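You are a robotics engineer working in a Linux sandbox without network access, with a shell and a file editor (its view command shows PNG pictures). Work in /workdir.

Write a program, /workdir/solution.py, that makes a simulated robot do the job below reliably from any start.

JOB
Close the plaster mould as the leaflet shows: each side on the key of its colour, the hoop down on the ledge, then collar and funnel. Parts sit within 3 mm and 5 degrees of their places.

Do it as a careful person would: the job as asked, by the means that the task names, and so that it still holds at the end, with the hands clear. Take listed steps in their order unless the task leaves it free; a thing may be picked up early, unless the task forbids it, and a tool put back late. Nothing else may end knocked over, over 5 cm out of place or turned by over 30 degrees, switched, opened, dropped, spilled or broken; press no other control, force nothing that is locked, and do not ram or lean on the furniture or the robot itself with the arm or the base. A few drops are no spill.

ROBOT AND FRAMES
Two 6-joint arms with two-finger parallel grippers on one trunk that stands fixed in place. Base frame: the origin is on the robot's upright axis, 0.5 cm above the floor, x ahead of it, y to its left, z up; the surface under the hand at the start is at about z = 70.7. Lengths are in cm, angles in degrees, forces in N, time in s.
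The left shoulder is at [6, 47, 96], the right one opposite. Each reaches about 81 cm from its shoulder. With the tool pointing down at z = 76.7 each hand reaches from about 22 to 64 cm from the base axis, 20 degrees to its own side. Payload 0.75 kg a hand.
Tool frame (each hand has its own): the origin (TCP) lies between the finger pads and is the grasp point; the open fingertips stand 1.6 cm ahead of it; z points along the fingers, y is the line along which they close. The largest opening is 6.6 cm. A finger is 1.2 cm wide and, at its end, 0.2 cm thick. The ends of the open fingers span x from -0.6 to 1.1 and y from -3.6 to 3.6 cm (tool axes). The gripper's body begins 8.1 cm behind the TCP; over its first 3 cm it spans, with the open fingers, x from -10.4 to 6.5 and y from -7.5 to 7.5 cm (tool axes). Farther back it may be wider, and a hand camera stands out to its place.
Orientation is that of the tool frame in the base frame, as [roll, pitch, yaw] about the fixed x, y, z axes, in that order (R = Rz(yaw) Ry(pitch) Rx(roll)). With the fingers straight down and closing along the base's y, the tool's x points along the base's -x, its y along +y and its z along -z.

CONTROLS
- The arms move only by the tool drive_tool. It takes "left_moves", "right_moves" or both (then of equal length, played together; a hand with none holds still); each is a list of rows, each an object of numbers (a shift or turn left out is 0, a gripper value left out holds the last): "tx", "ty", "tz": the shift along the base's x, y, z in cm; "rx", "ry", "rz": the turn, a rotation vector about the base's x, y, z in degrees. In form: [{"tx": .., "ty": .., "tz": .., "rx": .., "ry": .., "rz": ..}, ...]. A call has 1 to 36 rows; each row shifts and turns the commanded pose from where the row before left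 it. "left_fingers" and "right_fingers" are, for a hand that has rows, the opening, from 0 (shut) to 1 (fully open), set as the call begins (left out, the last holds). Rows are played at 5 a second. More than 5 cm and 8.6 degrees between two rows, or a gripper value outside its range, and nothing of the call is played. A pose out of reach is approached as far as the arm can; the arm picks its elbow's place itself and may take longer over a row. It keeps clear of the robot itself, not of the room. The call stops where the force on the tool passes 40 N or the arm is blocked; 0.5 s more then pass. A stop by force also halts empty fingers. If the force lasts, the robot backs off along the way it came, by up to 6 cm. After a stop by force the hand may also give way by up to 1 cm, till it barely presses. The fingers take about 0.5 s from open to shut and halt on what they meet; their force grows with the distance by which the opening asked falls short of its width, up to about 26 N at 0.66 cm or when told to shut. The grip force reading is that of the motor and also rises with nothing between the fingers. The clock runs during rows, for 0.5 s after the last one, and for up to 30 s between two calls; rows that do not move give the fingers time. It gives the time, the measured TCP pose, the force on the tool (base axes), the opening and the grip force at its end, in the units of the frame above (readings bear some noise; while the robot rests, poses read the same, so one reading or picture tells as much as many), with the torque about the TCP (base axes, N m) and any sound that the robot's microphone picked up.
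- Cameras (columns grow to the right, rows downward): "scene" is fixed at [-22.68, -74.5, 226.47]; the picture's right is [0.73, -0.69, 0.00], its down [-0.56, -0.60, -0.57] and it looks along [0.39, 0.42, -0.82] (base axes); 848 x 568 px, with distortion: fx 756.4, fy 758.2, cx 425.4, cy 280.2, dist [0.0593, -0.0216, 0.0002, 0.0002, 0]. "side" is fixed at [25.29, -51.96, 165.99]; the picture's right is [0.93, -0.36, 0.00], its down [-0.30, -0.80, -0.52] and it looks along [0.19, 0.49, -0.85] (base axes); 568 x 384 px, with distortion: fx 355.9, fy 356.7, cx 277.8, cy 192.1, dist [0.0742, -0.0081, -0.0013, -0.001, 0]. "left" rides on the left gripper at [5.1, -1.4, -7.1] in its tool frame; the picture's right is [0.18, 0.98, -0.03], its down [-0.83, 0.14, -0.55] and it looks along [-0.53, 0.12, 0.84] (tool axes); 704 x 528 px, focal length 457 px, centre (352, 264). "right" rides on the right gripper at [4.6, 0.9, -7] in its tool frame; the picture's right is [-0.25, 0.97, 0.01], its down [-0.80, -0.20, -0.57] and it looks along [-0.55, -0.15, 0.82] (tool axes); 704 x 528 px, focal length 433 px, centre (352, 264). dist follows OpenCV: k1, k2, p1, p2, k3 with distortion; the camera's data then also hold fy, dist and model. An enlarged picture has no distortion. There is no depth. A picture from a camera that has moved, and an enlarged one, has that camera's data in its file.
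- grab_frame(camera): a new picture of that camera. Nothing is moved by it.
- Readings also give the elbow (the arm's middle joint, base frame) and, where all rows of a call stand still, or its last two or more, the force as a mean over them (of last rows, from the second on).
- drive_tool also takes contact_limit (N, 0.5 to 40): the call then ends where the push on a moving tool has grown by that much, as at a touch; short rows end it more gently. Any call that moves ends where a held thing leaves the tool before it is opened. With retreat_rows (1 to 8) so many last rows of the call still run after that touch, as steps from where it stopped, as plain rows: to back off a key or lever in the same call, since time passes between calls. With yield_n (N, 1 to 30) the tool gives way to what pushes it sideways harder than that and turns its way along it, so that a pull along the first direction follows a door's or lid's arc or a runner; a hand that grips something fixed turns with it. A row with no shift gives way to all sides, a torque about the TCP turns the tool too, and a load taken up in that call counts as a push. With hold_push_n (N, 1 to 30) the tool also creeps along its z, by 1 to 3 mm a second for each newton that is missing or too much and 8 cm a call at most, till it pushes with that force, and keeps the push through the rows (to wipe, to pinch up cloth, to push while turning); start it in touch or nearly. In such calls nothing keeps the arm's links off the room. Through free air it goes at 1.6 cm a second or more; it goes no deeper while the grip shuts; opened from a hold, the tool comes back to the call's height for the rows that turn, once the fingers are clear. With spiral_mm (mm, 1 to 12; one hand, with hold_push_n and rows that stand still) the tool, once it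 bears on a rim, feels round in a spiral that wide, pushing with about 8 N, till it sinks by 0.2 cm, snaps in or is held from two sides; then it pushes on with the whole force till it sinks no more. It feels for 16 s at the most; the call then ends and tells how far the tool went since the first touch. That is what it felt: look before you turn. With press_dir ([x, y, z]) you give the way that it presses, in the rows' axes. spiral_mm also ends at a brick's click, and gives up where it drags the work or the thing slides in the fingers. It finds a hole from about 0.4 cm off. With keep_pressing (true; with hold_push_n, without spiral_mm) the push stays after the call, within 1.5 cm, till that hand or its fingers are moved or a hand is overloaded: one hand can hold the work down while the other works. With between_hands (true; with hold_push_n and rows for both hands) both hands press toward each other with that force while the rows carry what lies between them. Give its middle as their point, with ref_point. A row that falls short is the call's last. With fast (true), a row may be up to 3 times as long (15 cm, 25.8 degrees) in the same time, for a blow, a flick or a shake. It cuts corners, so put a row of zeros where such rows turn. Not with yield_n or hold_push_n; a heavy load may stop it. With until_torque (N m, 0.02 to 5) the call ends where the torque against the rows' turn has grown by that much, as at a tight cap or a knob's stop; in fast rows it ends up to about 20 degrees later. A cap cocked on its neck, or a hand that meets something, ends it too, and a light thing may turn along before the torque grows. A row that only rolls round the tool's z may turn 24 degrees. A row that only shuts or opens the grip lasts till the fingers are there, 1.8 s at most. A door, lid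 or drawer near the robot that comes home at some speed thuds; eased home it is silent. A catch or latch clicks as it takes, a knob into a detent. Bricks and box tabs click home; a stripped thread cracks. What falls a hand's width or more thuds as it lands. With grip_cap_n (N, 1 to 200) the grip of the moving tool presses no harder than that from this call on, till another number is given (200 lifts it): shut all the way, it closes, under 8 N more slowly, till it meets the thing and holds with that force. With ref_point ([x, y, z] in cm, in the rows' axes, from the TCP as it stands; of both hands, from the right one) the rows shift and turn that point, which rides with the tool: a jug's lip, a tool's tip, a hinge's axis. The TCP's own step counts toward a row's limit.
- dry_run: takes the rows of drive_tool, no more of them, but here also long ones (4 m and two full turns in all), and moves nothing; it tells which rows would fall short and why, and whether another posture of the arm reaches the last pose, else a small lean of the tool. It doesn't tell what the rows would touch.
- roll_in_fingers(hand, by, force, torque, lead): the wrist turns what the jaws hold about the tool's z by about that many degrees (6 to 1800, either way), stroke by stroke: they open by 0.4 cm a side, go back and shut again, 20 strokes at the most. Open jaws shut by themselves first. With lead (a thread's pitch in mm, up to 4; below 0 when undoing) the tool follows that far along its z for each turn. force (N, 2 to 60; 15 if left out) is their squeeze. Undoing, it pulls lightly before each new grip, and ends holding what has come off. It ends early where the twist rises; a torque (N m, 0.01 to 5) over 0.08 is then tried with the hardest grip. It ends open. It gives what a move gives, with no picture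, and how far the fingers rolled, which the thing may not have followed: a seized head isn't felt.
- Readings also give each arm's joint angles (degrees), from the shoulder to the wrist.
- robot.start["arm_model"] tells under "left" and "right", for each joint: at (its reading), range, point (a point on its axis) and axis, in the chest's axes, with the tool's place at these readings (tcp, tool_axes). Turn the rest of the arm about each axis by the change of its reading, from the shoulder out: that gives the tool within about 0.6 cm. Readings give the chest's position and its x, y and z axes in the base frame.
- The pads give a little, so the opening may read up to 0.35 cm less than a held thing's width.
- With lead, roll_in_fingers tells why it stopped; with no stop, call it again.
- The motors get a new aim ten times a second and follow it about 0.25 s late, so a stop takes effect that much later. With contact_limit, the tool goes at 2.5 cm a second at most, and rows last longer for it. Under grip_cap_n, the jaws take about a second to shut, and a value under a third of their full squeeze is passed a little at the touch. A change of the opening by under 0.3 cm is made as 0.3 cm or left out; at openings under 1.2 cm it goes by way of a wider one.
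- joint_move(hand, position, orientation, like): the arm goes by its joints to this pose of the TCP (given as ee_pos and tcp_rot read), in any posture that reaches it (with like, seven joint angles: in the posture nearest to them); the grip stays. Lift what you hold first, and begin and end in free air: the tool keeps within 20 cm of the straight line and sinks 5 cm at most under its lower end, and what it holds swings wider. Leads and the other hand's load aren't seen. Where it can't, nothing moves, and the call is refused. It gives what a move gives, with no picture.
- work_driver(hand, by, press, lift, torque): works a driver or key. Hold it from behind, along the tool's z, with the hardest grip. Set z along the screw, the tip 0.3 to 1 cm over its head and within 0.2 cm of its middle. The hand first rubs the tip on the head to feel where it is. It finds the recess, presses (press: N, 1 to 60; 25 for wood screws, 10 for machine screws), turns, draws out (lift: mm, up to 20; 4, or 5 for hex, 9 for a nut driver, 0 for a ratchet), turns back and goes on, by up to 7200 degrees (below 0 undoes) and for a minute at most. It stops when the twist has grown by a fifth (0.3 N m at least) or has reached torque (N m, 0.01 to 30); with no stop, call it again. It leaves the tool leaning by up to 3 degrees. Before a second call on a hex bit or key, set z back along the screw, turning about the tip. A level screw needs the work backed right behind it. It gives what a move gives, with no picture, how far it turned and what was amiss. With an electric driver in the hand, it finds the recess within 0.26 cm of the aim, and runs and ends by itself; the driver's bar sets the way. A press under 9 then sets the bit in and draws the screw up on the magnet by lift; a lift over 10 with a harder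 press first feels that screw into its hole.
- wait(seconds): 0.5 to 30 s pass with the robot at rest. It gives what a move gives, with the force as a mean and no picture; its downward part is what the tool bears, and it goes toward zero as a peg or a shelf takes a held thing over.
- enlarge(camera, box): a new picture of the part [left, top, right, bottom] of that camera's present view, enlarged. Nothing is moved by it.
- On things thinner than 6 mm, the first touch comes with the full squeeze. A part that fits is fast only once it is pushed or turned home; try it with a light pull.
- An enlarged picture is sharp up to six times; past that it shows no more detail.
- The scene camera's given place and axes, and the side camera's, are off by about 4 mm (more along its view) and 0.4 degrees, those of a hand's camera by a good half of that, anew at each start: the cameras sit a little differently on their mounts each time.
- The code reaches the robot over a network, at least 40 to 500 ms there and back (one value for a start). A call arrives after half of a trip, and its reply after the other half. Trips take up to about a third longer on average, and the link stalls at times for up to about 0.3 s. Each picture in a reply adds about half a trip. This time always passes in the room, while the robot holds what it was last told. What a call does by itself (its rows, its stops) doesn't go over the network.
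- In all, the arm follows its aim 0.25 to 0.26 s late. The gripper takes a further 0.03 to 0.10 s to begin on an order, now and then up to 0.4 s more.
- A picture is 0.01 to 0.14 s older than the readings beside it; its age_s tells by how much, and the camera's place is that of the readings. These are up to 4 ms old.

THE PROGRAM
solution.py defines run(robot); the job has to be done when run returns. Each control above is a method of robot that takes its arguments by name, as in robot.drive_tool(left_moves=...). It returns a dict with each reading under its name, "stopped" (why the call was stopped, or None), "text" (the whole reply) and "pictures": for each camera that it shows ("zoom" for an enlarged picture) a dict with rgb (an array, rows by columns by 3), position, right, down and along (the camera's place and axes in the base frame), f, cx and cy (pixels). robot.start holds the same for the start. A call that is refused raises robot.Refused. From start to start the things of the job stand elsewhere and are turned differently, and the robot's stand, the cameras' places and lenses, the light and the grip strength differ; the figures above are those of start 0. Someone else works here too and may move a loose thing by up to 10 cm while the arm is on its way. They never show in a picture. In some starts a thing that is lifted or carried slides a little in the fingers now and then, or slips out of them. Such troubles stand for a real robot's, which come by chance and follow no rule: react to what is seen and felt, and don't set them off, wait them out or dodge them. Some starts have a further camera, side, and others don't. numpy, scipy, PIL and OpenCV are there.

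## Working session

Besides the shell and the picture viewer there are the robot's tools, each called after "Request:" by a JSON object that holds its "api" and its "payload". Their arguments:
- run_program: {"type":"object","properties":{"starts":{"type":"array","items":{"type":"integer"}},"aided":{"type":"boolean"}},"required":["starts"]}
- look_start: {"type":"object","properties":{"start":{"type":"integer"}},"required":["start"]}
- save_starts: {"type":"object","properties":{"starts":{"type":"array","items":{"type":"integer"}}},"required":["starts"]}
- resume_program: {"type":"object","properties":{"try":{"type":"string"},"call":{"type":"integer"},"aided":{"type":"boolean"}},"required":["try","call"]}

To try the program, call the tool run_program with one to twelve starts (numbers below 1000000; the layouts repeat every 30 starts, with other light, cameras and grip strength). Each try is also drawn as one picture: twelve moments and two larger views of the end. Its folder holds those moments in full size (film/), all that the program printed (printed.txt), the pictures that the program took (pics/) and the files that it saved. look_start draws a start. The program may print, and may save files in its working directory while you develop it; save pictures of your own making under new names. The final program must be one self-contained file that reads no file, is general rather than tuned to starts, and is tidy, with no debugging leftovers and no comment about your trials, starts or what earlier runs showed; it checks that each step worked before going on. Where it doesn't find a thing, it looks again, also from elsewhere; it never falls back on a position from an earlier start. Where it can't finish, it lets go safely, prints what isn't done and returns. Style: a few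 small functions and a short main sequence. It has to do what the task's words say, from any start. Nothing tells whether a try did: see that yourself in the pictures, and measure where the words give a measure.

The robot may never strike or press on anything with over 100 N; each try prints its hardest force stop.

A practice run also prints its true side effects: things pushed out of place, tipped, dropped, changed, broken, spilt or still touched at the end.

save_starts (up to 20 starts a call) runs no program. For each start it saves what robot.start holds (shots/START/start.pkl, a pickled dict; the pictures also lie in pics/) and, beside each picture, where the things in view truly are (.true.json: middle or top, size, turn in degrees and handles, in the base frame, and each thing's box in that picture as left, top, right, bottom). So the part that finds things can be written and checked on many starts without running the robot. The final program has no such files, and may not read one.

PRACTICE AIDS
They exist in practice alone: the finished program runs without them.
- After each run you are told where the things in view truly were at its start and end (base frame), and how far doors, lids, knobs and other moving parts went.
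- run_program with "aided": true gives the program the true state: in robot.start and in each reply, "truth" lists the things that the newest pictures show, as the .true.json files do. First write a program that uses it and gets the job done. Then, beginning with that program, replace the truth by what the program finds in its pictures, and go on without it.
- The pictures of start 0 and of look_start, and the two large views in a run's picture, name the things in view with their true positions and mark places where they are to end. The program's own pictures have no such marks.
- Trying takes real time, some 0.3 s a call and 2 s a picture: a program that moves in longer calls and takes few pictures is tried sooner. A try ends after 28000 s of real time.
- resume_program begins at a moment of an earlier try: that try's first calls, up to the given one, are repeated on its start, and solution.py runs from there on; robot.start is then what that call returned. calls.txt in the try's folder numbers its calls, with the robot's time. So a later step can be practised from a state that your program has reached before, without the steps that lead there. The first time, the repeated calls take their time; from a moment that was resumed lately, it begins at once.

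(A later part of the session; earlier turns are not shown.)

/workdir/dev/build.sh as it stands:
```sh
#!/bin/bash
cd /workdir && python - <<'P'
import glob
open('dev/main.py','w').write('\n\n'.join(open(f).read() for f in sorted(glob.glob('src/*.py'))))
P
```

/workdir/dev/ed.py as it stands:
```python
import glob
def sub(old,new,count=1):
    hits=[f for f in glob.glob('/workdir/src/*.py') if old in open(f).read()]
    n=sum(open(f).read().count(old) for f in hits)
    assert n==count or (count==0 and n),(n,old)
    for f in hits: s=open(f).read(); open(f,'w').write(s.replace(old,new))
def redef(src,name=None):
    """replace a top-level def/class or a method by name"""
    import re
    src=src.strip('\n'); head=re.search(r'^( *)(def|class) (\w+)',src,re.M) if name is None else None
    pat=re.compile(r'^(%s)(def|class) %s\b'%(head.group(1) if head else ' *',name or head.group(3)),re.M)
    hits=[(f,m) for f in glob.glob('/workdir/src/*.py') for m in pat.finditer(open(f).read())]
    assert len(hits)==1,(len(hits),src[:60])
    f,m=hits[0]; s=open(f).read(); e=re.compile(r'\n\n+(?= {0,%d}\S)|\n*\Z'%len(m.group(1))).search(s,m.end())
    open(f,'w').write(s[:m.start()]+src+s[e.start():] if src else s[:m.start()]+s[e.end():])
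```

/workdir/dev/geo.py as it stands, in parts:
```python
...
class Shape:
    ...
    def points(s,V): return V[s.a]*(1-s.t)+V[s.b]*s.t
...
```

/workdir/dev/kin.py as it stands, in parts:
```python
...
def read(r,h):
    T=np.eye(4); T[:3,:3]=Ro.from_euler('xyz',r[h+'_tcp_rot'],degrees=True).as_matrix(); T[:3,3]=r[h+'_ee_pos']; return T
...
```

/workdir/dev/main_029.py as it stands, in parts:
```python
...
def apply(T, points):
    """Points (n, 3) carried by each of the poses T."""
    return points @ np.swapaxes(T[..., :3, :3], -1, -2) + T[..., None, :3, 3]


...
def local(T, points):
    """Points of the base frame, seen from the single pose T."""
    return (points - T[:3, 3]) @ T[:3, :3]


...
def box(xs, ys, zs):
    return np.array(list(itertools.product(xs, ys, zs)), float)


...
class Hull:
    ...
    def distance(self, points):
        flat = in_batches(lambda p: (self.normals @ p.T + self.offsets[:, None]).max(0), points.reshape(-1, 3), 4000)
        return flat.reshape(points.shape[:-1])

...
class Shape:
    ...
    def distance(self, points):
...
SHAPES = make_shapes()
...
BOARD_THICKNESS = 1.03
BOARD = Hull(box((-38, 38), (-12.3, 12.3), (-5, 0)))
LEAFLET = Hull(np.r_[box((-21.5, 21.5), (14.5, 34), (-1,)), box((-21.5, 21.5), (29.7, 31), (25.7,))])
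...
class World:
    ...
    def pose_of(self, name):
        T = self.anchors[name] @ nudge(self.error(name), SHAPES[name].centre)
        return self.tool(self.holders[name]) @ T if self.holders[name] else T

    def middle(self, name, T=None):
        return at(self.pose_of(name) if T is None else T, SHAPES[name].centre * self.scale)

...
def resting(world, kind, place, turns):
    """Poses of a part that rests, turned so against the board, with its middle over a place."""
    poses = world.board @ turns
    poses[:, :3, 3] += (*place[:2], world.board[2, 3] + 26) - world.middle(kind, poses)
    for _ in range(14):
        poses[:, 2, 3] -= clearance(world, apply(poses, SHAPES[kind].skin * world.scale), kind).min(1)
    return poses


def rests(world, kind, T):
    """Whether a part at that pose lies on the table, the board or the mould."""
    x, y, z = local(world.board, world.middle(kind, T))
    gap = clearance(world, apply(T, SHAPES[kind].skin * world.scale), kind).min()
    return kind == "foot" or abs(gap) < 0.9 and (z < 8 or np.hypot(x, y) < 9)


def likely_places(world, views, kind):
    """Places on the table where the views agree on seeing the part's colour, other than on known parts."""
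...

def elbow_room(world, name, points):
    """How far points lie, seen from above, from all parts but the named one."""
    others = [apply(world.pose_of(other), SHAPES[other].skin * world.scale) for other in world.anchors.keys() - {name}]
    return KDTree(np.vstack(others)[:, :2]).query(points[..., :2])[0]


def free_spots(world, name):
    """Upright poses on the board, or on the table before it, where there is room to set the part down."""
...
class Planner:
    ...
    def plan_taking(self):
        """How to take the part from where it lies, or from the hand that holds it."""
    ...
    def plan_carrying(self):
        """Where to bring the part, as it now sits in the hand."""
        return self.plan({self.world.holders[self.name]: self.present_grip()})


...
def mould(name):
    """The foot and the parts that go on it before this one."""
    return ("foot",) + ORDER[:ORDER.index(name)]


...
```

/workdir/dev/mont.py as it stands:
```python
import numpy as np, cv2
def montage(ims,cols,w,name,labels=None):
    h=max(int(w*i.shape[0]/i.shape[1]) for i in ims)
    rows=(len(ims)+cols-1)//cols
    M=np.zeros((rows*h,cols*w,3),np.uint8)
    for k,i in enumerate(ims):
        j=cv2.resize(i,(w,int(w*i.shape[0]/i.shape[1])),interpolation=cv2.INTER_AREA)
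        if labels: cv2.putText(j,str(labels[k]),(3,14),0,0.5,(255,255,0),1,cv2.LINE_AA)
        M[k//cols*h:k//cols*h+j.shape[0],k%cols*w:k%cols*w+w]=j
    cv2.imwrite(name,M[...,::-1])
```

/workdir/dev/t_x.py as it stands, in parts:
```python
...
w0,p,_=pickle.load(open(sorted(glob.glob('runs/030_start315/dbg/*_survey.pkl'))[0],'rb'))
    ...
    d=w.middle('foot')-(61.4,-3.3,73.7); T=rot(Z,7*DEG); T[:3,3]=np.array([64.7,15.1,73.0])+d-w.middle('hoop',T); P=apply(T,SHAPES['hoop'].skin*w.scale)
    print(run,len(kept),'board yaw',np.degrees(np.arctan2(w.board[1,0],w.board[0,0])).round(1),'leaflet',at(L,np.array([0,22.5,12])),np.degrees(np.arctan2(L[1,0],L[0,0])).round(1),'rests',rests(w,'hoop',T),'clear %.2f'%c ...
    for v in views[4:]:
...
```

View /workdir/v/a.jpg

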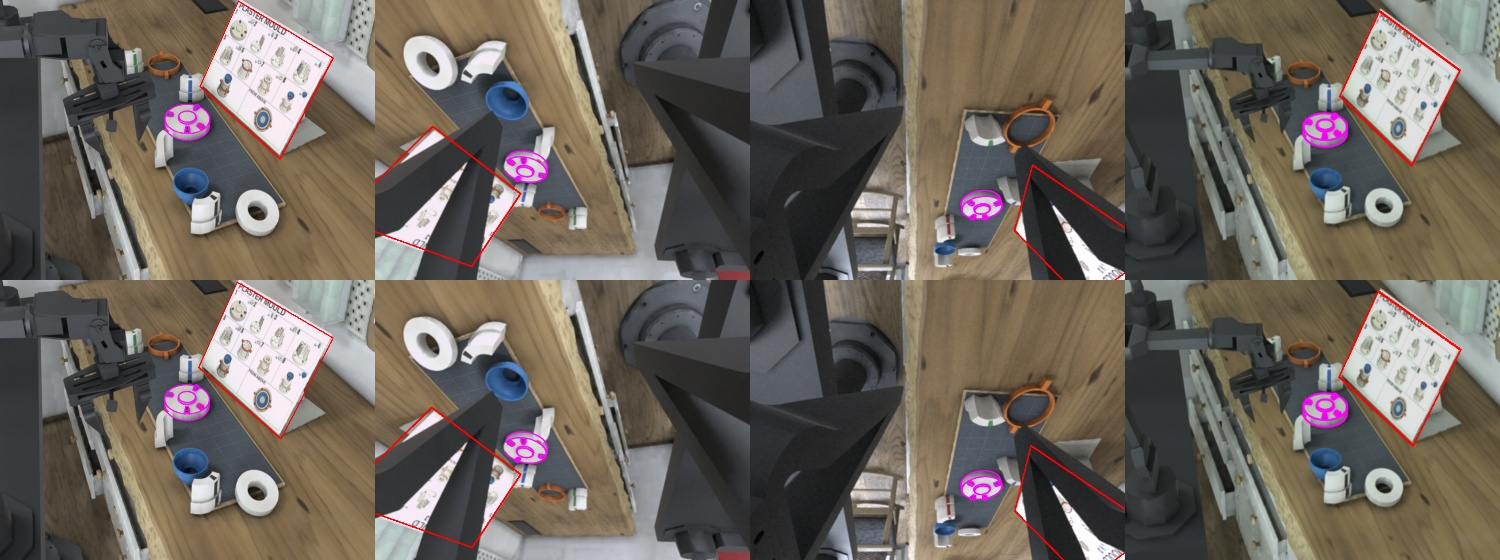

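```bash
cd /workdir && export OMP_NUM_THREADS=1 OPENBLAS_NUM_THREADS=1 && python - <<'P'
import sys; sys.path.insert(0,'dev')
from ed import *
redef('''
def support_gaps(world, points, but=None):
    """Distances, up to 5 cm, from points to the table, the board and all parts but the named one."""
    on_board = local(world.board, points)
    room = np.minimum(on_board[..., 2] + BOARD_THICKNESS, 5)
    low = on_board[..., 2] < 5
    room[low] = np.minimum(room[low], BOARD.distance(on_board[low]))
    for name in world.anchors.keys() - {but}:
        near = ((points - world.middle(name)) ** 2).sum(-1) < (SHAPES[name].radius + 5) ** 2
        inside = local(world.pose_of(name), points[near]) / world.scale
        room[near] = np.minimum(room[near], SHAPES[name].distance(inside))
    return room


def clearance(world, points, but=None):
    """Distances from points to all that could bear a part, and to the leaflet."""
    room = support_gaps(world, points, but)
    if world.leaflet is not None:
        by_leaflet = local(world.leaflet, points)
        near = by_leaflet[..., 1] > 9
        room[near] = np.minimum(room[near], LEAFLET.distance(by_leaflet[near]) - 0.5)
    return room
''','clearance')
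sub("poses[:, 2, 3] -= clearance(","poses[:, 2, 3] -= support_gaps(")
redef('''
def rests(world, kind, T):
    """Whether a part at that pose lies on the table, the board or the mould."""
    x, y, z = local(world.board, world.middle(kind, T))
    skin = apply(T, SHAPES[kind].skin * world.scale)
    borne = abs(support_gaps(world, skin, kind).min()) < 0.9 and clearance(world, skin, kind).min() > -2.5
    return kind == "foot" or borne and (z < 8 or np.hypot(x, y) < 9)
''')
redef('''
def elbow_room(world, name, points):
    """How far points lie, seen from above, from the leaflet and from all parts but the named one."""
    others = [apply(world.pose_of(other), SHAPES[other].skin * world.scale) for other in world.anchors.keys() - {name}]
    leaflet = apply(world.leaflet, box(range(-21, 22), range(15, 35), (0,)))
    return KDTree(np.vstack([leaflet, *others])[:, :2]).query(points[..., :2])[0]
''')
P
dev/build.sh; cat > dev/t_spots.py <<'P'
import sys,pickle,glob,re; sys.path.insert(0,'dev')
from dbg import *
import main_029 as B
runs=sorted(glob.glob('runs/02[23458]_*')+glob.glob('runs/030_*'))[int(sys.argv[1])::2]; same=0
for d in runs:
    try: L=open(d+'/log.txt').read()
    except OSError: continue
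    seen=set()
    for n,name in re.findall(r'\[(\d+) \d+s\] PLAN (\w+) \w+ (?:table|air)',L):
        if name in seen: continue
        seen.add(name); w,name=pickle.load(open(f'{d}/dbg/{int(n):03d}_plan.pkl','rb')); r=[]
        for P in (B.Planner,Planner):
            try: pl=P(w,name); p=pl.plan_carrying() if w.holders[name] else pl.plan_taking(); r.append((p.kind,round(p.cost,1)))
            except (Setback,B.Setback): r.append(('none',99))
        S=free_spots(w,name); z=local(w.board,S[:,:3,3])[:,2].max(initial=0)
        if abs(r[0][1]-r[1][1])>.5 or z>.3: print(d[-3:],n,name,*['%s %.1f'%x for x in r],'spots',len(S)//12,'top %.1f'%z,flush=True)
        else: same+=1
print('same',same)
P
(python dev/t_spots.py 0 > v/g1.txt 2>&1 & python dev/t_spots.py 1 > v/g2.txt 2>&1; wait); cat v/g1.txt v/g2.txt; python dev/t_x.py
```

```text
Still running in the background as job /tmp/bash_jobs.1000/04a1f1e8733c (pid 17009).
```

```bash
cd /workdir; J=/tmp/bash_jobs.1000/04a1f1e8733c; for i in $(seq 110); do [ -f $J/rc ] && break; sleep 5; done; cat $J/rc; cat v/g1.txt v/g2.txt; tail -2 $J/stdout; tail -3 $J/stderr
```

```text
0
same 46
same 40
029 8 board yaw -83.2 leaflet [ 0.72 23.77 12.  ] 10.0 rests True clear -1.13
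030 8 board yaw -83.2 leaflet [ 0.72 23.77 12.  ] 11.0 rests True clear -1.36
```

```bash
cd /workdir && dev/build.sh && cp dev/main.py solution.py && cp dev/main.py dev/main_031.py && python -c "import solution" && md5sum solution.py
```

```text
59f1abe2d82e04823340f0b9232e1808  solution.py
```

Request:
{"api": "run_program", "payload": {"starts": [345,332,341,346,358,359,334,367]}}

```text
start 345: the program ran to its end; ended at 839 s after 471 calls; force stops 0; side effects: none; picture: runs/031_start345/film.png
truly, at the start (base frame, cm): red-striped mould side middle [50.8, -15.8, 76.1], turned 135.0 degrees; blue-striped mould side middle [66.5, 9.5, 76.1], turned -96.0 degrees; green-striped mould side middle [49.9, 30.3, 76.1], turned -81.0 degrees; black-striped mould side middle [55.4, -40.7, 76.1], turned -79.0 degrees; mould hoop middle [62.0, 31.1, 73.0], turned -6.0 degrees; mould collar middle [68.6, -41.4, 73.2], turned 97.0 degrees; slip funnel middle [54.2, -31.5, 74.9], turned 153.0 degrees; mould foot middle [61.4, -3.3, 73.7], turned -84.0 degrees; grey project board middle [61.4, -3.3, 71.6], turned -84.0 degrees; middle desk unit top drawer middle [56.2, -3.4, 60.1], slid to 0.0 (shut 0.0, open 31.3)
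truly, at the end (base frame, cm): red-striped mould side middle [64.6, -5.9, 78.6], turned -39.0 degrees; blue-striped mould side middle [63.9, -0.2, 78.6], turned 51.0 degrees; green-striped mould side middle [58.2, -0.8, 78.6], turned 140.0 degrees; black-striped mould side middle [58.8, -6.5, 78.6], turned -129.0 degrees; mould hoop middle [61.4, -3.4, 78.7], turned 7.0 degrees; mould collar middle [61.4, -3.4, 83.2], turned 114.0 degrees; slip funnel middle [61.4, -3.3, 85.9], turned 90.0 degrees; mould foot middle [61.3, -3.3, 73.7], turned -84.0 degrees; grey project board middle [61.4, -3.3, 71.6], turned -84.0 degrees
truly, parts that move: middle desk unit top drawer slides from 0 (shut) to 313 (open) mm: 0 at the start, 0 to 0 on the way, 0 at the end; middle desk unit second drawer slides from 0 (shut) to 313 (open) mm: 42.5 at the start, 42.5 to 42.5 on the way, 42.5 at the end; middle desk unit third drawer slides from 0 (shut) to 313 (open) mm: 0 at the start, 0 to 0 on the way, 0 at the end; middle desk unit fourth drawer slides from 0 (shut) to 313 (open) mm: 0 at the start, 0 to 0 on the way, 0 at the end; left desk unit second drawer slides from 0 (shut) to 313 (open) mm: 46.1 at the start, 46.1 to 46.1 on the way, 46.1 at the end
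Setback: the right arm didn't get there: stopped in row 7 (right hand): the held thing left the tool; the commanded pose is now the measured one
Setback: the right arm didn't get there: stopped in row 6 (right hand): the held thing left the tool; the commanded pose is now the measured one
The mould is closed.

start 332: the program ran to its end; ended at 848 s after 515 calls; force stops 0; side effects: none; picture: runs/031_start332/film.png
truly, at the start (base frame, cm): red-striped mould side middle [48.2, -14.3, 76.2], turned -168.0 degrees; blue-striped mould side middle [47.4, 8.5, 75.9], turned -90.0 degrees; green-striped mould side middle [48.2, 17.5, 75.9], turned 73.0 degrees; black-striped mould side middle [56.6, -16.6, 76.2], turned 177.0 degrees; mould hoop middle [62.0, 36.7, 73.1], turned -79.0 degrees; mould collar middle [63.7, -28.6, 73.5], turned -39.0 degrees; slip funnel middle [46.0, -29.2, 74.9], turned -10.0 degrees; mould foot middle [60.8, 3.7, 73.8], turned -97.0 degrees; grey project board middle [60.8, 3.7, 71.7], turned -97.0 degrees
truly, at the end (base frame, cm): red-striped mould side middle [63.4, 0.5, 78.6], turned -52.0 degrees; blue-striped mould side middle [64.0, 6.1, 78.6], turned 38.0 degrees; green-striped mould side middle [58.4, 6.8, 78.6], turned 128.0 degrees; black-striped mould side middle [57.7, 1.2, 78.6], turned -142.0 degrees; mould hoop middle [60.8, 3.6, 78.8], turned -5.0 degrees; mould collar middle [60.8, 3.7, 83.2], turned 26.0 degrees; slip funnel middle [60.8, 3.7, 85.9], turned -104.0 degrees; mould foot middle [60.8, 3.7, 73.8], turned -97.0 degrees; grey project board middle [60.8, 3.7, 71.7], turned -97.0 degrees
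truly, parts that move: middle desk unit top drawer slides from 0 (shut) to 313 (open) mm: 0 at the start, 0 to 0 on the way, 0 at the end; middle desk unit second drawer slides from 0 (shut) to 313 (open) mm: 0 at the start, 0 to 0 on the way, 0 at the end; middle desk unit third drawer slides from 0 (shut) to 313 (open) mm: 51.2 at the start, 51.2 to 51.2 on the way, 51.2 at the end; middle desk unit fourth drawer slides from 0 (shut) to 313 (open) mm: 0 at the start, 0 to 0 on the way, 0 at the end; left desk unit second drawer slides from 0 (shut) to 313 (open) mm: 31 at the start, 31 to 31 on the way, 31 at the end
Setback: the left arm didn't get there: stopped in row 6 (left hand): the held thing left the tool; the commanded pose is now the measured one
Setback: the right arm didn't get there: stopped in row 5 (right hand): the held thing left the tool; the commanded pose is now the measured one
Setback: the left arm didn't get there: stopped in row 5 (left hand): the held thing left the tool; the commanded pose is now the measured one
Setback: the right arm didn't get there: stopped in row 5 (right hand): the held thing left the tool; the commanded pose is now the measured one
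The mould is closed.

start 341: the program ran to its end; ended at 666 s after 460 calls; force stops 0; side effects: none; picture: runs/031_start341/film.png
truly, at the start (base frame, cm): red-striped mould side middle [52.5, -15.6, 76.4], turned -44.0 degrees; blue-striped mould side middle [53.8, 1.9, 76.4], turned 44.0 degrees; green-striped mould side middle [46.4, 32.2, 76.4], turned -12.0 degrees; black-striped mould side middle [61.7, 30.1, 76.4], turned 42.0 degrees; mould hoop middle [65.4, 46.9, 73.3], turned 96.0 degrees; mould collar middle [65.4, -12.6, 73.7], turned 157.0 degrees; slip funnel middle [59.3, -29.0, 74.1], turned -34.0 degrees; mould foot middle [59.4, 13.6, 74.1], turned -86.0 degrees; grey project board middle [59.4, 13.6, 72.0], turned -86.0 degrees
truly, at the end (base frame, cm): red-striped mould side middle [62.4, 10.9, 78.8], turned -40.0 degrees; blue-striped mould side middle [62.0, 16.5, 78.8], turned 48.0 degrees; green-striped mould side middle [56.5, 16.2, 78.8], turned 139.0 degrees; black-striped mould side middle [56.7, 10.6, 78.8], turned -131.0 degrees; mould hoop middle [59.4, 13.5, 79.0], turned 4.0 degrees; mould collar middle [59.5, 13.5, 83.4], turned 168.0 degrees; slip funnel middle [59.4, 13.6, 86.0], turned 17.0 degrees; mould foot middle [59.4, 13.6, 74.1], turned -86.0 degrees; grey project board middle [59.4, 13.6, 72.0], turned -86.0 degrees
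truly, parts that move: middle desk unit top drawer slides from 0 (shut) to 313 (open) mm: 0 at the start, 0 to 0 on the way, 0 at the end; middle desk unit second drawer slides from 0 (shut) to 313 (open) mm: 0 at the start, 0 to 0 on the way, 0 at the end; middle desk unit third drawer slides from 0 (shut) to 313 (open) mm: 0 at the start, 0 to 0 on the way, 0 at the end; middle desk unit fourth drawer slides from 0 (shut) to 313 (open) mm: 56.8 at the start, 56.8 to 56.8 on the way, 56.8 at the end; left desk unit top drawer slides from 0 (shut) to 313 (open) mm: 0 at the start, 0 to 0 on the way, 0 at the end; left desk unit second drawer slides from 0 (shut) to 313 (open) mm: 0 at the start, 0 to 0 on the way, 0 at the end
Setback: the right arm didn't get there: stopped in row 7 (right hand): the held thing left the tool; the commanded pose is now the measured one
The mould is closed.

start 346: the program ran to its end; ended at 837 s after 482 calls; force stops 0; side effects: none; picture: runs/031_start346/film.png
truly, at the start (base frame, cm): red-striped mould side middle [46.4, -11.9, 73.3], turned 149.0 degrees; blue-striped mould side middle [65.9, 20.3, 76.5], turned 145.0 degrees; green-striped mould side middle [48.4, 15.4, 76.5], turned 167.0 degrees; black-striped mould side middle [67.2, -8.6, 76.5], turned 91.0 degrees; mould hoop middle [59.5, 40.1, 73.4], turned 161.0 degrees; mould collar middle [62.6, -19.2, 73.8], turned 168.0 degrees; slip funnel middle [60.1, -34.6, 74.2], turned -69.0 degrees; mould foot middle [61.5, 6.1, 74.2], turned -83.0 degrees; grey project board middle [61.5, 6.1, 72.1], turned -83.0 degrees
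truly, at the end (base frame, cm): red-striped mould side middle [64.7, 3.6, 79.0], turned -36.0 degrees; blue-striped mould side middle [64.1, 9.3, 79.0], turned 51.0 degrees; green-striped mould side middle [58.4, 8.6, 79.0], turned 141.0 degrees; black-striped mould side middle [59.1, 2.8, 79.0], turned -128.0 degrees; mould hoop middle [61.6, 6.0, 79.1], turned 5.0 degrees; mould collar middle [61.6, 6.1, 83.5], turned -131.0 degrees; slip funnel middle [61.6, 6.0, 86.2], turned -78.0 degrees; mould foot middle [61.5, 6.1, 74.2], turned -84.0 degrees; grey project board middle [61.6, 6.1, 72.1], turned -83.0 degrees
truly, parts that move: middle desk unit top drawer slides from 0 (shut) to 313 (open) mm: 0 at the start, 0 to 0 on the way, 0 at the end; middle desk unit second drawer slides from 0 (shut) to 313 (open) mm: 0 at the start, 0 to 0 on the way, 0 at the end; middle desk unit third drawer slides from 0 (shut) to 313 (open) mm: 0 at the start, 0 to 0 on the way, 0 at the end; middle desk unit fourth drawer slides from 0 (shut) to 313 (open) mm: 0 at the start, 0 to 0 on the way, 0 at the end; left desk unit top drawer slides from 0 (shut) to 313 (open) mm: 0 at the start, 0 to 0 on the way, 0 at the end
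The mould is closed.

start 358: the program ran to its end; ended at 894 s after 541 calls; force stops 0; side effects: none; picture: runs/031_start358/film.png
truly, at the start (base frame, cm): red-striped mould side middle [49.7, -20.7, 75.7], turned -163.0 degrees; blue-striped mould side middle [68.2, 15.2, 75.7], turned -90.0 degrees; green-striped mould side middle [48.7, 10.9, 75.7], turned -1.0 degrees; black-striped mould side middle [62.4, -16.1, 75.7], turned 64.0 degrees; mould hoop middle [64.6, 35.3, 72.4], turned 154.0 degrees; mould collar middle [61.3, -38.5, 72.9], turned 91.0 degrees; slip funnel middle [47.7, -36.3, 74.4], turned 133.0 degrees; mould foot middle [60.0, -2.7, 73.2], turned -95.0 degrees; grey project board middle [60.0, -2.7, 71.0], turned -95.0 degrees; middle desk unit top drawer middle [54.9, -1.8, 59.5], slid to 0.0 (shut 0.0, open 31.3)
truly, at the end (base frame, cm): red-striped mould side middle [62.8, -5.9, 78.2], turned -49.0 degrees; blue-striped mould side middle [63.2, 0.0, 78.2], turned 41.0 degrees; green-striped mould side middle [57.4, 0.4, 78.2], turned 130.0 degrees; black-striped mould side middle [57.0, -5.5, 78.2], turned -139.0 degrees; mould hoop middle [60.0, -2.7, 78.3], turned -4.0 degrees; mould collar middle [60.0, -2.7, 82.9], turned 70.0 degrees; slip funnel middle [60.1, -2.7, 85.7], turned 89.0 degrees; mould foot middle [60.1, -2.8, 73.2], turned -94.0 degrees; grey project board middle [60.0, -2.7, 71.0], turned -95.0 degrees
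truly, parts that move: middle desk unit top drawer slides from 0 (shut) to 313 (open) mm: 0 at the start, 0 to 0 on the way, 0 at the end; middle desk unit second drawer slides from 0 (shut) to 313 (open) mm: 45.3 at the start, 45.3 to 45.3 on the way, 45.3 at the end; middle desk unit third drawer slides from 0 (shut) to 313 (open) mm: 41.3 at the start, 41.3 to 41.3 on the way, 41.3 at the end; middle desk unit fourth drawer slides from 0 (shut) to 313 (open) mm: 27.7 at the start, 27.7 to 27.7 on the way, 27.7 at the end; left desk unit second drawer slides from 0 (shut) to 313 (open) mm: 0 at the start, 0 to 0 on the way, 0 at the end
Setback: the left arm didn't get there: stopped in row 5 (left hand): the held thing left the tool; the commanded pose is now the measured one
Setback: the left arm didn't get there: stopped in row 6 (left hand): the held thing left the tool; the commanded pose is now the measured one
The mould is closed.

start 359: the program ran to its end; ended at 513 s after 356 calls; force stops 0; side effects: none; picture: runs/031_start359/film.png
truly, at the start (base frame, cm): red-striped mould side middle [56.6, 14.9, 77.2], turned 33.0 degrees; blue-striped mould side middle [47.2, -25.3, 77.2], turned -144.0 degrees; green-striped mould side middle [43.8, 10.0, 77.2], turned 61.0 degrees; black-striped mould side middle [37.1, -10.9, 73.9], turned 157.0 degrees; mould hoop middle [56.8, 30.1, 74.1], turned -140.0 degrees; mould collar middle [60.8, -39.4, 74.5], turned 60.0 degrees; slip funnel middle [47.0, -36.3, 76.0], turned 150.0 degrees; mould foot middle [55.7, -3.9, 74.8], turned -89.0 degrees; grey project board middle [55.7, -3.9, 72.7], turned -89.0 degrees; middle desk unit top drawer middle [50.5, -3.5, 61.2], slid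 to 0.0 (shut 0.0, open 31.3)
truly, at the end (base frame, cm): red-striped mould side middle [58.6, -6.7, 79.7], turned -44.0 degrees; blue-striped mould side middle [58.5, -1.0, 79.7], turned 46.0 degrees; green-striped mould side middle [52.8, -1.0, 79.7], turned 135.0 degrees; black-striped mould side middle [52.9, -6.8, 79.7], turned -133.0 degrees; mould hoop middle [55.7, -4.0, 79.8], turned -178.0 degrees; mould collar middle [55.7, -3.8, 84.3], turned 106.0 degrees; slip funnel middle [55.7, -3.8, 87.1], turned -82.0 degrees; mould foot middle [55.7, -3.9, 74.8], turned -89.0 degrees; grey project board middle [55.7, -3.9, 72.7], turned -89.0 degrees
truly, parts that move: middle desk unit top drawer slides from 0 (shut) to 313 (open) mm: 0 at the start, 0 to 0 on the way, 0 at the end; middle desk unit second drawer slides from 0 (shut) to 313 (open) mm: 0 at the start, 0 to 0 on the way, 0 at the end; middle desk unit third drawer slides from 0 (shut) to 313 (open) mm: 45.7 at the start, 45.7 to 45.7 on the way, 45.7 at the end
The mould is closed.

start 334: the program ran to its end; ended at 517 s after 362 calls; force stops 0; side effects: none; picture: runs/031_start334/film.png
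truly, at the start (base frame, cm): red-striped mould side middle [38.3, -18.2, 76.0], turned -36.0 degrees; blue-striped mould side middle [37.6, -33.2, 76.0], turned 93.0 degrees; green-striped mould side middle [42.8, 11.9, 76.0], turned -26.0 degrees; black-striped mould side middle [54.8, 6.8, 76.0], turned 12.0 degrees; mould hoop middle [57.4, 23.7, 72.8], turned -14.0 degrees; mould collar middle [52.6, -38.0, 73.2], turned -4.0 degrees; slip funnel middle [37.1, -48.8, 74.7], turned -32.0 degrees; mould foot middle [50.6, -14.2, 73.6], turned -95.0 degrees; grey project board middle [50.6, -14.2, 71.4], turned -95.0 degrees; middle desk unit top drawer middle [45.5, -13.2, 59.9], slid to 0.0 (shut 0.0, open 31.3); leaflet middle [75.8, -18.0, 84.1], turned -95.0 degrees
truly, at the end (base frame, cm): red-striped mould side middle [53.3, -17.4, 78.5], turned -50.0 degrees; blue-striped mould side middle [53.8, -11.5, 78.5], turned 40.0 degrees; green-striped mould side middle [48.0, -10.9, 78.5], turned 130.0 degrees; black-striped mould side middle [47.5, -16.8, 78.5], turned -140.0 degrees; mould hoop middle [50.6, -14.2, 78.7], turned 175.0 degrees; mould collar middle [50.6, -14.1, 83.3], turned 8.0 degrees; slip funnel middle [50.5, -14.1, 86.1], turned -61.0 degrees; mould foot middle [50.6, -14.2, 73.6], turned -95.0 degrees; grey project board middle [50.6, -14.2, 71.4], turned -95.0 degrees
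truly, parts that move: middle desk unit top drawer slides from 0 (shut) to 313 (open) mm: 0 at the start, 0 to 0 on the way, 0 at the end; middle desk unit second drawer slides from 0 (shut) to 313 (open) mm: 0 at the start, 0 to 0 on the way, 0 at the end; middle desk unit third drawer slides from 0 (shut) to 313 (open) mm: 0 at the start, 0 to 0 on the way, 0 at the end; middle desk unit fourth drawer slides from 0 (shut) to 313 (open) mm: 0 at the start, 0 to 0 on the way, 0 at the end
The mould is closed.

start 367: the program ran to its end; ended at 510 s after 339 calls; force stops 0; side effects: none; picture: runs/031_start367/film.png
truly, at the start (base frame, cm): red-striped mould side middle [48.4, -10.2, 76.5], turned -90.0 degrees; blue-striped mould side middle [64.4, 8.6, 76.5], turned 80.0 degrees; green-striped mould side middle [35.8, 25.8, 73.3], turned -61.0 degrees; black-striped mould side middle [63.4, 37.9, 76.5], turned -122.0 degrees; mould hoop middle [41.1, 37.2, 73.0], turned 123.0 degrees; mould collar middle [62.0, -6.5, 73.7], turned -75.0 degrees; slip funnel middle [58.7, -23.8, 74.2], turned -70.0 degrees; mould foot middle [57.7, 19.0, 74.0], turned -85.0 degrees; grey project board middle [57.7, 19.0, 71.9], turned -85.0 degrees; middle desk unit top drawer middle [52.5, 19.1, 60.4], slid to 0.0 (shut 0.0, open 31.3)
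truly, at the end (base frame, cm): red-striped mould side middle [61.0, 16.3, 79.0], turned -40.0 degrees; blue-striped mould side middle [60.4, 22.2, 79.0], turned 51.0 degrees; green-striped mould side middle [54.6, 21.7, 79.0], turned 139.0 degrees; black-striped mould side middle [55.0, 15.7, 79.0], turned -131.0 degrees; mould hoop middle [57.8, 18.9, 79.2], turned -175.0 degrees; mould collar middle [57.7, 18.9, 83.8], turned -81.0 degrees; slip funnel middle [57.8, 18.8, 86.5], turned -62.0 degrees; mould foot middle [57.7, 19.0, 74.0], turned -85.0 degrees; grey project board middle [57.7, 19.0, 71.9], turned -85.0 degrees
truly, parts that move: middle desk unit top drawer slides from 0 (shut) to 313 (open) mm: 0 at the start, 0 to 0 on the way, 0 at the end; middle desk unit second drawer slides from 0 (shut) to 313 (open) mm: 34.6 at the start, 34.6 to 34.6 on the way, 34.6 at the end; middle desk unit third drawer slides from 0 (shut) to 313 (open) mm: 0 at the start, 0 to 0 on the way, 0 at the end; middle desk unit fourth drawer slides from 0 (shut) to 313 (open) mm: 0 at the start, 0 to 0 on the way, 0 at the end
The mould is closed.
```

```bash
cd /workdir && md5sum solution.py dev/main.py && wc -l solution.py && ls && ls runs 2>/dev/null | tail -20; free -m; df -h . | tail -1
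```

```text
59f1abe2d82e04823340f0b9232e1808  solution.py
59f1abe2d82e04823340f0b9232e1808  dev/main.py
1754 solution.py
dev
pics
runs
shots
solution.py
src
start0
survey.py
v
029_start319
029_start320
029_start321
029_start337
030_start315
030_start322
030_start323
030_start324
030_start325
030_start326
030_start327
030_start328
031_start332
031_start334
031_start341
031_start345
031_start346
031_start358
031_start359
031_start367
               total        used        free      shared  buff/cache   available
Mem:            3984         376        3583          13         296        3607
Swap:              0           0           0
/dev/vda        252G   17G   65G  21% /
```

Request:
{"api": "run_program", "payload": {"starts": [421,423,425,426,428,429,430,432]}}

```text
start 421: the program ran to its end; ended at 577 s after 343 calls; force stops 0; side effects: none; picture: runs/032_start421/film.png
truly, at the start (base frame, cm): red-striped mould side middle [42.3, -16.5, 76.4], turned -177.0 degrees; blue-striped mould side middle [60.0, 9.5, 76.4], turned -79.0 degrees; green-striped mould side middle [34.5, 12.6, 73.0], turned 17.0 degrees; black-striped mould side middle [59.3, -22.7, 76.4], turned -86.0 degrees; mould hoop middle [59.0, 27.6, 73.0], turned -117.0 degrees; mould collar middle [62.0, -37.5, 73.4], turned 77.0 degrees; slip funnel middle [46.1, -31.4, 75.0], turned -99.0 degrees; mould foot middle [54.5, -5.7, 73.8], turned -89.0 degrees; grey project board middle [54.5, -5.7, 71.5], turned -89.0 degrees
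truly, at the end (base frame, cm): red-striped mould side middle [57.7, -8.7, 79.1], turned -43.0 degrees; blue-striped mould side middle [57.5, -2.5, 79.1], turned 46.0 degrees; green-striped mould side middle [51.3, -2.6, 79.1], turned 136.0 degrees; black-striped mould side middle [51.5, -8.8, 79.1], turned -133.0 degrees; mould hoop middle [54.4, -5.8, 79.3], turned -179.0 degrees; mould collar middle [54.4, -5.6, 84.2], turned 44.0 degrees; slip funnel middle [54.5, -5.6, 87.1], turned 8.0 degrees; mould foot middle [54.5, -5.7, 73.8], turned -89.0 degrees; grey project board middle [54.5, -5.7, 71.5], turned -89.0 degrees
truly, parts that move: middle desk unit top drawer slides from 0 (shut) to 313 (open) mm: 0 at the start, 0 to 0 on the way, 0 at the end; middle desk unit second drawer slides from 0 (shut) to 313 (open) mm: 0 at the start, 0 to 0 on the way, 0 at the end; middle desk unit third drawer slides from 0 (shut) to 313 (open) mm: 0 at the start, 0 to 0 on the way, 0 at the end; middle desk unit fourth drawer slides from 0 (shut) to 313 (open) mm: 48.3 at the start, 48.3 to 48.3 on the way, 48.3 at the end; left desk unit second drawer slides from 0 (shut) to 313 (open) mm: 0 at the start, 0 to 0 on the way, 0 at the end; left desk unit third drawer slides from 0 (shut) to 313 (open) mm: 0 at the start, 0 to 0 on the way, 0 at the end
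The mould is closed.

start 423: the program ran to its end; ended at 474 s after 346 calls; force stops 0; side effects: none; picture: runs/032_start423/film.png
truly, at the start (base frame, cm): red-striped mould side middle [47.5, -6.0, 77.2], turned 87.0 degrees; blue-striped mould side middle [65.9, 23.2, 77.2], turned -6.0 degrees; green-striped mould side middle [57.3, -10.3, 77.2], turned -101.0 degrees; black-striped mould side middle [53.3, 17.1, 77.2], turned -40.0 degrees; mould hoop middle [51.7, 33.2, 73.8], turned -31.0 degrees; mould collar middle [62.3, -27.2, 74.3], turned 168.0 degrees; slip funnel middle [45.6, -18.8, 75.8], turned -16.0 degrees
truly, at the end (base frame, cm): red-striped mould side middle [61.7, 2.7, 79.9], turned -48.0 degrees; blue-striped mould side middle [62.0, 8.8, 79.9], turned 43.0 degrees; green-striped mould side middle [55.7, 9.1, 79.9], turned 133.0 degrees; black-striped mould side middle [55.4, 2.9, 79.9], turned -138.0 degrees; mould hoop middle [58.7, 5.8, 80.0], turned 178.0 degrees; mould collar middle [58.6, 5.8, 84.9], turned 162.0 degrees; slip funnel middle [58.5, 5.9, 87.8], turned -67.0 degrees; mould foot middle [58.6, 5.8, 74.6], turned -92.0 degrees; grey project board middle [58.6, 5.8, 72.4], turned -93.0 degrees
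truly, parts that move: middle desk unit top drawer slides from 0 (shut) to 313 (open) mm: 0 at the start, 0 to 0 on the way, 0 at the end; middle desk unit second drawer slides from 0 (shut) to 313 (open) mm: 0 at the start, 0 to 0 on the way, 0 at the end; middle desk unit third drawer slides from 0 (shut) to 313 (open) mm: 0 at the start, 0 to 0 on the way, 0 at the end; middle desk unit fourth drawer slides from 0 (shut) to 313 (open) mm: 0 at the start, 0 to 0 on the way, 0 at the end
The mould is closed.

start 425: the program ran to its end; ended at 704 s after 404 calls; force stops 0; side effects: none; picture: runs/032_start425/film.png
truly, at the start (base frame, cm): red-striped mould side middle [43.4, 13.9, 75.7], turned 6.0 degrees; blue-striped mould side middle [35.1, -2.1, 72.3], turned -172.0 degrees; green-striped mould side middle [45.9, -20.1, 75.7], turned 52.0 degrees; black-striped mould side middle [62.5, -16.3, 75.7], turned 90.0 degrees; mould hoop middle [50.7, 34.5, 72.3], turned 163.0 degrees; mould collar middle [62.4, -35.2, 72.8], turned 151.0 degrees; slip funnel middle [46.1, -35.3, 74.4], turned -79.0 degrees; mould foot middle [53.9, 0.7, 73.2], turned -83.0 degrees
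truly, at the end (base frame, cm): red-striped mould side middle [57.3, -2.1, 78.4], turned -38.0 degrees; blue-striped mould side middle [56.6, 4.1, 78.4], turned 50.0 degrees; green-striped mould side middle [50.5, 3.5, 78.4], turned 141.0 degrees; black-striped mould side middle [51.2, -2.8, 78.4], turned -129.0 degrees; mould hoop middle [53.9, 0.6, 78.5], turned 6.0 degrees; mould collar middle [53.9, 0.7, 83.3], turned 147.0 degrees; slip funnel middle [53.8, 0.7, 86.2], turned 46.0 degrees; mould foot middle [53.9, 0.7, 73.2], turned -83.0 degrees; grey project board middle [53.9, 0.7, 70.9], turned -83.0 degrees
truly, parts that move: middle desk unit top drawer slides from 0 (shut) to 313 (open) mm: 0 at the start, 0 to 0 on the way, 0 at the end; middle desk unit second drawer slides from 0 (shut) to 313 (open) mm: 0 at the start, 0 to 0 on the way, 0 at the end; middle desk unit third drawer slides from 0 (shut) to 313 (open) mm: 48.9 at the start, 48.9 to 48.9 on the way, 48.9 at the end; left desk unit top drawer slides from 0 (shut) to 313 (open) mm: 29.7 at the start, 29.7 to 29.7 on the way, 29.7 at the end; left desk unit second drawer slides from 0 (shut) to 313 (open) mm: 46.3 at the start, 46.3 to 46.3 on the way, 46.3 at the end; middle desk unit fourth drawer slides from 0 (shut) to 313 (open) mm: 0 at the start, 0 to 0 on the way, 0 at the end
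Setback: the fingers didn't close on the hoop part
Setback: the hoop part has moved
The mould is closed.

start 426: the program ran to its end; ended at 458 s after 370 calls; force stops 0; side effects: none; picture: runs/032_start426/film.png
truly, at the start (base frame, cm): red-striped mould side middle [43.5, -11.3, 76.0], turned 146.0 degrees; blue-striped mould side middle [58.6, -13.8, 76.0], turned -31.0 degrees; green-striped mould side middle [41.5, 4.0, 75.8], turned -72.0 degrees; black-striped mould side middle [60.0, 13.7, 76.0], turned -139.0 degrees; mould hoop middle [58.5, 28.7, 72.8], turned -51.0 degrees; mould collar middle [58.8, -25.7, 73.2], turned -102.0 degrees; slip funnel middle [45.0, -31.1, 74.7], turned -52.0 degrees; mould foot middle [55.8, 1.3, 73.6], turned -94.0 degrees; grey project board middle [55.8, 1.3, 71.4], turned -94.0 degrees; middle desk unit top drawer middle [50.7, 2.1, 59.9], slid to 0.0 (shut 0.0, open 31.3)
truly, at the end (base frame, cm): red-striped mould side middle [58.5, -1.9, 78.6], turned -49.0 degrees; blue-striped mould side middle [59.0, 4.0, 78.6], turned 42.0 degrees; green-striped mould side middle [53.0, 4.3, 78.6], turned 132.0 degrees; black-striped mould side middle [52.6, -1.5, 78.6], turned -139.0 degrees; mould hoop middle [55.7, 1.2, 78.7], turned 175.0 degrees; mould collar middle [55.8, 1.2, 83.4], turned -16.0 degrees; slip funnel middle [55.8, 1.2, 86.1], turned -64.0 degrees; mould foot middle [55.8, 1.3, 73.6], turned -94.0 degrees; grey project board middle [55.8, 1.3, 71.4], turned -94.0 degrees
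truly, parts that move: middle desk unit top drawer slides from 0 (shut) to 313 (open) mm: 0 at the start, 0 to 0 on the way, 0 at the end; middle desk unit second drawer slides from 0 (shut) to 313 (open) mm: 0 at the start, 0 to 0 on the way, 0 at the end; middle desk unit third drawer slides from 0 (shut) to 313 (open) mm: 0 at the start, 0 to 0 on the way, 0 at the end; middle desk unit fourth drawer slides from 0 (shut) to 313 (open) mm: 0 at the start, 0 to 0 on the way, 0 at the end
The mould is closed.

start 428: the program ran to its end; ended at 530 s after 333 calls; force stops 0; side effects: none; picture: runs/032_start428/film.png
truly, at the start (base frame, cm): red-striped mould side middle [41.0, -24.2, 76.5], turned -53.0 degrees; blue-striped mould side middle [56.6, -25.4, 76.5], turned -52.0 degrees; green-striped mould side middle [47.8, 10.4, 76.5], turned 68.0 degrees; black-striped mould side middle [57.4, 7.5, 76.5], turned 153.0 degrees; mould hoop middle [58.1, 27.8, 73.2], turned 91.0 degrees; mould collar middle [62.1, -38.0, 73.6], turned -106.0 degrees; slip funnel middle [41.6, -33.7, 75.2], turned 78.0 degrees; mould foot middle [54.5, -6.7, 74.0], turned -94.0 degrees; grey project board middle [54.5, -6.7, 71.7], turned -94.0 degrees
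truly, at the end (base frame, cm): red-striped mould side middle [57.3, -9.9, 79.1], turned -48.0 degrees; blue-striped mould side middle [57.7, -3.8, 79.1], turned 41.0 degrees; green-striped mould side middle [51.8, -3.5, 79.1], turned 131.0 degrees; black-striped mould side middle [51.3, -9.5, 79.1], turned -138.0 degrees; mould hoop middle [54.6, -6.7, 79.2], turned -3.0 degrees; mould collar middle [54.5, -6.6, 83.9], turned -104.0 degrees; slip funnel middle [54.6, -6.7, 86.8], turned -176.0 degrees; mould foot middle [54.6, -6.7, 74.0], turned -94.0 degrees; grey project board middle [54.5, -6.7, 71.7], turned -94.0 degrees
truly, parts that move: middle desk unit second drawer slides from 0 (shut) to 313 (open) mm: 0 at the start, 0 to 0 on the way, 0 at the end; middle desk unit third drawer slides from 0 (shut) to 313 (open) mm: 36.9 at the start, 36.9 to 36.9 on the way, 36.9 at the end; left desk unit top drawer slides from 0 (shut) to 313 (open) mm: 44.8 at the start, 44.8 to 44.8 on the way, 44.8 at the end; left desk unit third drawer slides from 0 (shut) to 313 (open) mm: 34.6 at the start, 34.6 to 34.6 on the way, 34.6 at the end
The mould is closed.

start 429: the program ran to its end; ended at 524 s after 300 calls; force stops 0; side effects: none; picture: runs/032_start429/film.png
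truly, at the start (base frame, cm): red-striped mould side middle [42.4, -23.5, 75.9], turned 98.0 degrees; blue-striped mould side middle [38.9, 9.2, 75.9], turned -157.0 degrees; green-striped mould side middle [52.7, 19.0, 75.9], turned -86.0 degrees; black-striped mould side middle [42.5, -11.2, 75.9], turned 174.0 degrees; mould hoop middle [40.7, 33.6, 72.5], turned 28.0 degrees; mould collar middle [61.8, -28.7, 73.0], turned 130.0 degrees; slip funnel middle [43.7, -32.5, 74.5], turned 71.0 degrees; mould foot middle [51.5, 2.4, 73.3], turned -84.0 degrees; grey project board middle [51.5, 2.4, 71.1], turned -84.0 degrees; middle desk unit top drawer middle [46.3, 2.4, 59.6], slid to 0.0 (shut 0.0, open 31.3)
truly, at the end (base frame, cm): red-striped mould side middle [54.9, -0.4, 78.5], turned -39.0 degrees; blue-striped mould side middle [54.3, 5.7, 78.5], turned 51.0 degrees; green-striped mould side middle [48.3, 5.1, 78.5], turned 141.0 degrees; black-striped mould side middle [48.8, -1.0, 78.5], turned -129.0 degrees; mould hoop middle [51.6, 2.4, 78.6], turned 5.0 degrees; mould collar middle [51.5, 2.5, 83.4], turned 175.0 degrees; slip funnel middle [51.6, 2.6, 86.3], turned -177.0 degrees; mould foot middle [51.5, 2.4, 73.3], turned -84.0 degrees; grey project board middle [51.5, 2.4, 71.1], turned -84.0 degrees
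truly, parts that move: middle desk unit top drawer slides from 0 (shut) to 313 (open) mm: 0 at the start, 0 to 0 on the way, 0 at the end; middle desk unit second drawer slides from 0 (shut) to 313 (open) mm: 0 at the start, 0 to 0 on the way, 0 at the end; middle desk unit third drawer slides from 0 (shut) to 313 (open) mm: 0 at the start, 0 to 0 on the way, 0 at the end
Setback: the right arm didn't get there: stopped in row 6 (right hand): the held thing left the tool; the commanded pose is now the measured one
The mould is closed.

start 430: the program ran to its end; ended at 510 s after 356 calls; force stops 0; side effects: none; picture: runs/032_start430/film.png
truly, at the start (base frame, cm): red-striped mould side middle [50.6, 16.3, 76.8], turned -152.0 degrees; blue-striped mould side middle [52.0, -11.2, 76.8], turned -91.0 degrees; green-striped mould side middle [36.9, -12.6, 76.8], turned 102.0 degrees; black-striped mould side middle [38.1, 14.6, 76.8], turned 153.0 degrees; mould hoop middle [38.3, 33.6, 73.4], turned -14.0 degrees; mould collar middle [50.3, -21.3, 73.9], turned -79.0 degrees; slip funnel middle [47.9, -34.2, 75.5], turned -176.0 degrees; mould foot middle [46.6, 3.2, 74.2], turned -85.0 degrees; grey project board middle [46.6, 3.2, 72.0], turned -85.0 degrees; leaflet middle [71.8, 9.9, 84.7], turned -92.0 degrees
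truly, at the end (base frame, cm): red-striped mould side middle [50.0, 0.4, 79.4], turned -40.0 degrees; blue-striped mould side middle [49.5, 6.5, 79.4], turned 50.0 degrees; green-striped mould side middle [43.4, 6.0, 79.4], turned 140.0 degrees; black-striped mould side middle [43.9, -0.2, 79.4], turned -130.0 degrees; mould hoop middle [46.7, 3.1, 79.6], turned -175.0 degrees; mould collar middle [46.6, 3.3, 84.4], turned 27.0 degrees; slip funnel middle [46.7, 3.3, 87.3], turned 53.0 degrees; mould foot middle [46.6, 3.2, 74.2], turned -85.0 degrees; grey project board middle [46.6, 3.2, 72.0], turned -85.0 degrees
The mould is closed.

start 432: the program ran to its end; ended at 494 s after 336 calls; force stops 0; side effects: none; picture: runs/032_start432/film.png
truly, at the start (base frame, cm): red-striped mould side middle [59.3, 27.0, 75.6], turned 134.0 degrees; blue-striped mould side middle [44.5, 27.5, 75.6], turned 139.0 degrees; green-striped mould side middle [49.9, -12.9, 75.6], turned 135.0 degrees; black-striped mould side middle [62.6, -1.8, 75.6], turned 149.0 degrees; mould hoop middle [47.3, 43.8, 72.5], turned 24.0 degrees; mould collar middle [61.4, -14.2, 72.9], turned 94.0 degrees; slip funnel middle [57.3, -29.6, 73.8], turned 149.0 degrees; mould foot middle [54.3, 10.6, 73.2], turned -83.0 degrees; grey project board middle [54.3, 10.6, 71.1], turned -83.0 degrees
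truly, at the end (base frame, cm): red-striped mould side middle [57.6, 8.1, 78.1], turned -39.0 degrees; blue-striped mould side middle [57.0, 13.8, 78.1], turned 52.0 degrees; green-striped mould side middle [51.2, 13.2, 78.1], turned 141.0 degrees; black-striped mould side middle [51.8, 7.4, 78.1], turned -129.0 degrees; mould hoop middle [54.4, 10.5, 78.2], turned 5.0 degrees; mould collar middle [54.5, 10.7, 82.7], turned 135.0 degrees; slip funnel middle [54.4, 10.7, 85.4], turned 159.0 degrees; mould foot middle [54.4, 10.7, 73.2], turned -84.0 degrees; grey project board middle [54.3, 10.6, 71.1], turned -83.0 degrees
truly, parts that move: middle desk unit top drawer slides from 0 (shut) to 313 (open) mm: 0 at the start, 0 to 0 on the way, 0 at the end; middle desk unit second drawer slides from 0 (shut) to 313 (open) mm: 0 at the start, 0 to 0 on the way, 0 at the end; middle desk unit third drawer slides from 0 (shut) to 313 (open) mm: 0 at the start, 0 to 0 on the way, 0 at the end; middle desk unit fourth drawer slides from 0 (shut) to 313 (open) mm: 0 at the start, 0 to 0 on the way, 0 at the end; left desk unit top drawer slides from 0 (shut) to 313 (open) mm: 0 at the start, 0 to 0 on the way, 0 at the end; left desk unit second drawer slides from 0 (shut) to 313 (open) mm: 0 at the start, 0 to 0 on the way, 0 at the end; left desk unit third drawer slides from 0 (shut) to 313 (open) mm: 0 at the start, 0 to 0 on the way, 0 at the end
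The mould is closed.
```

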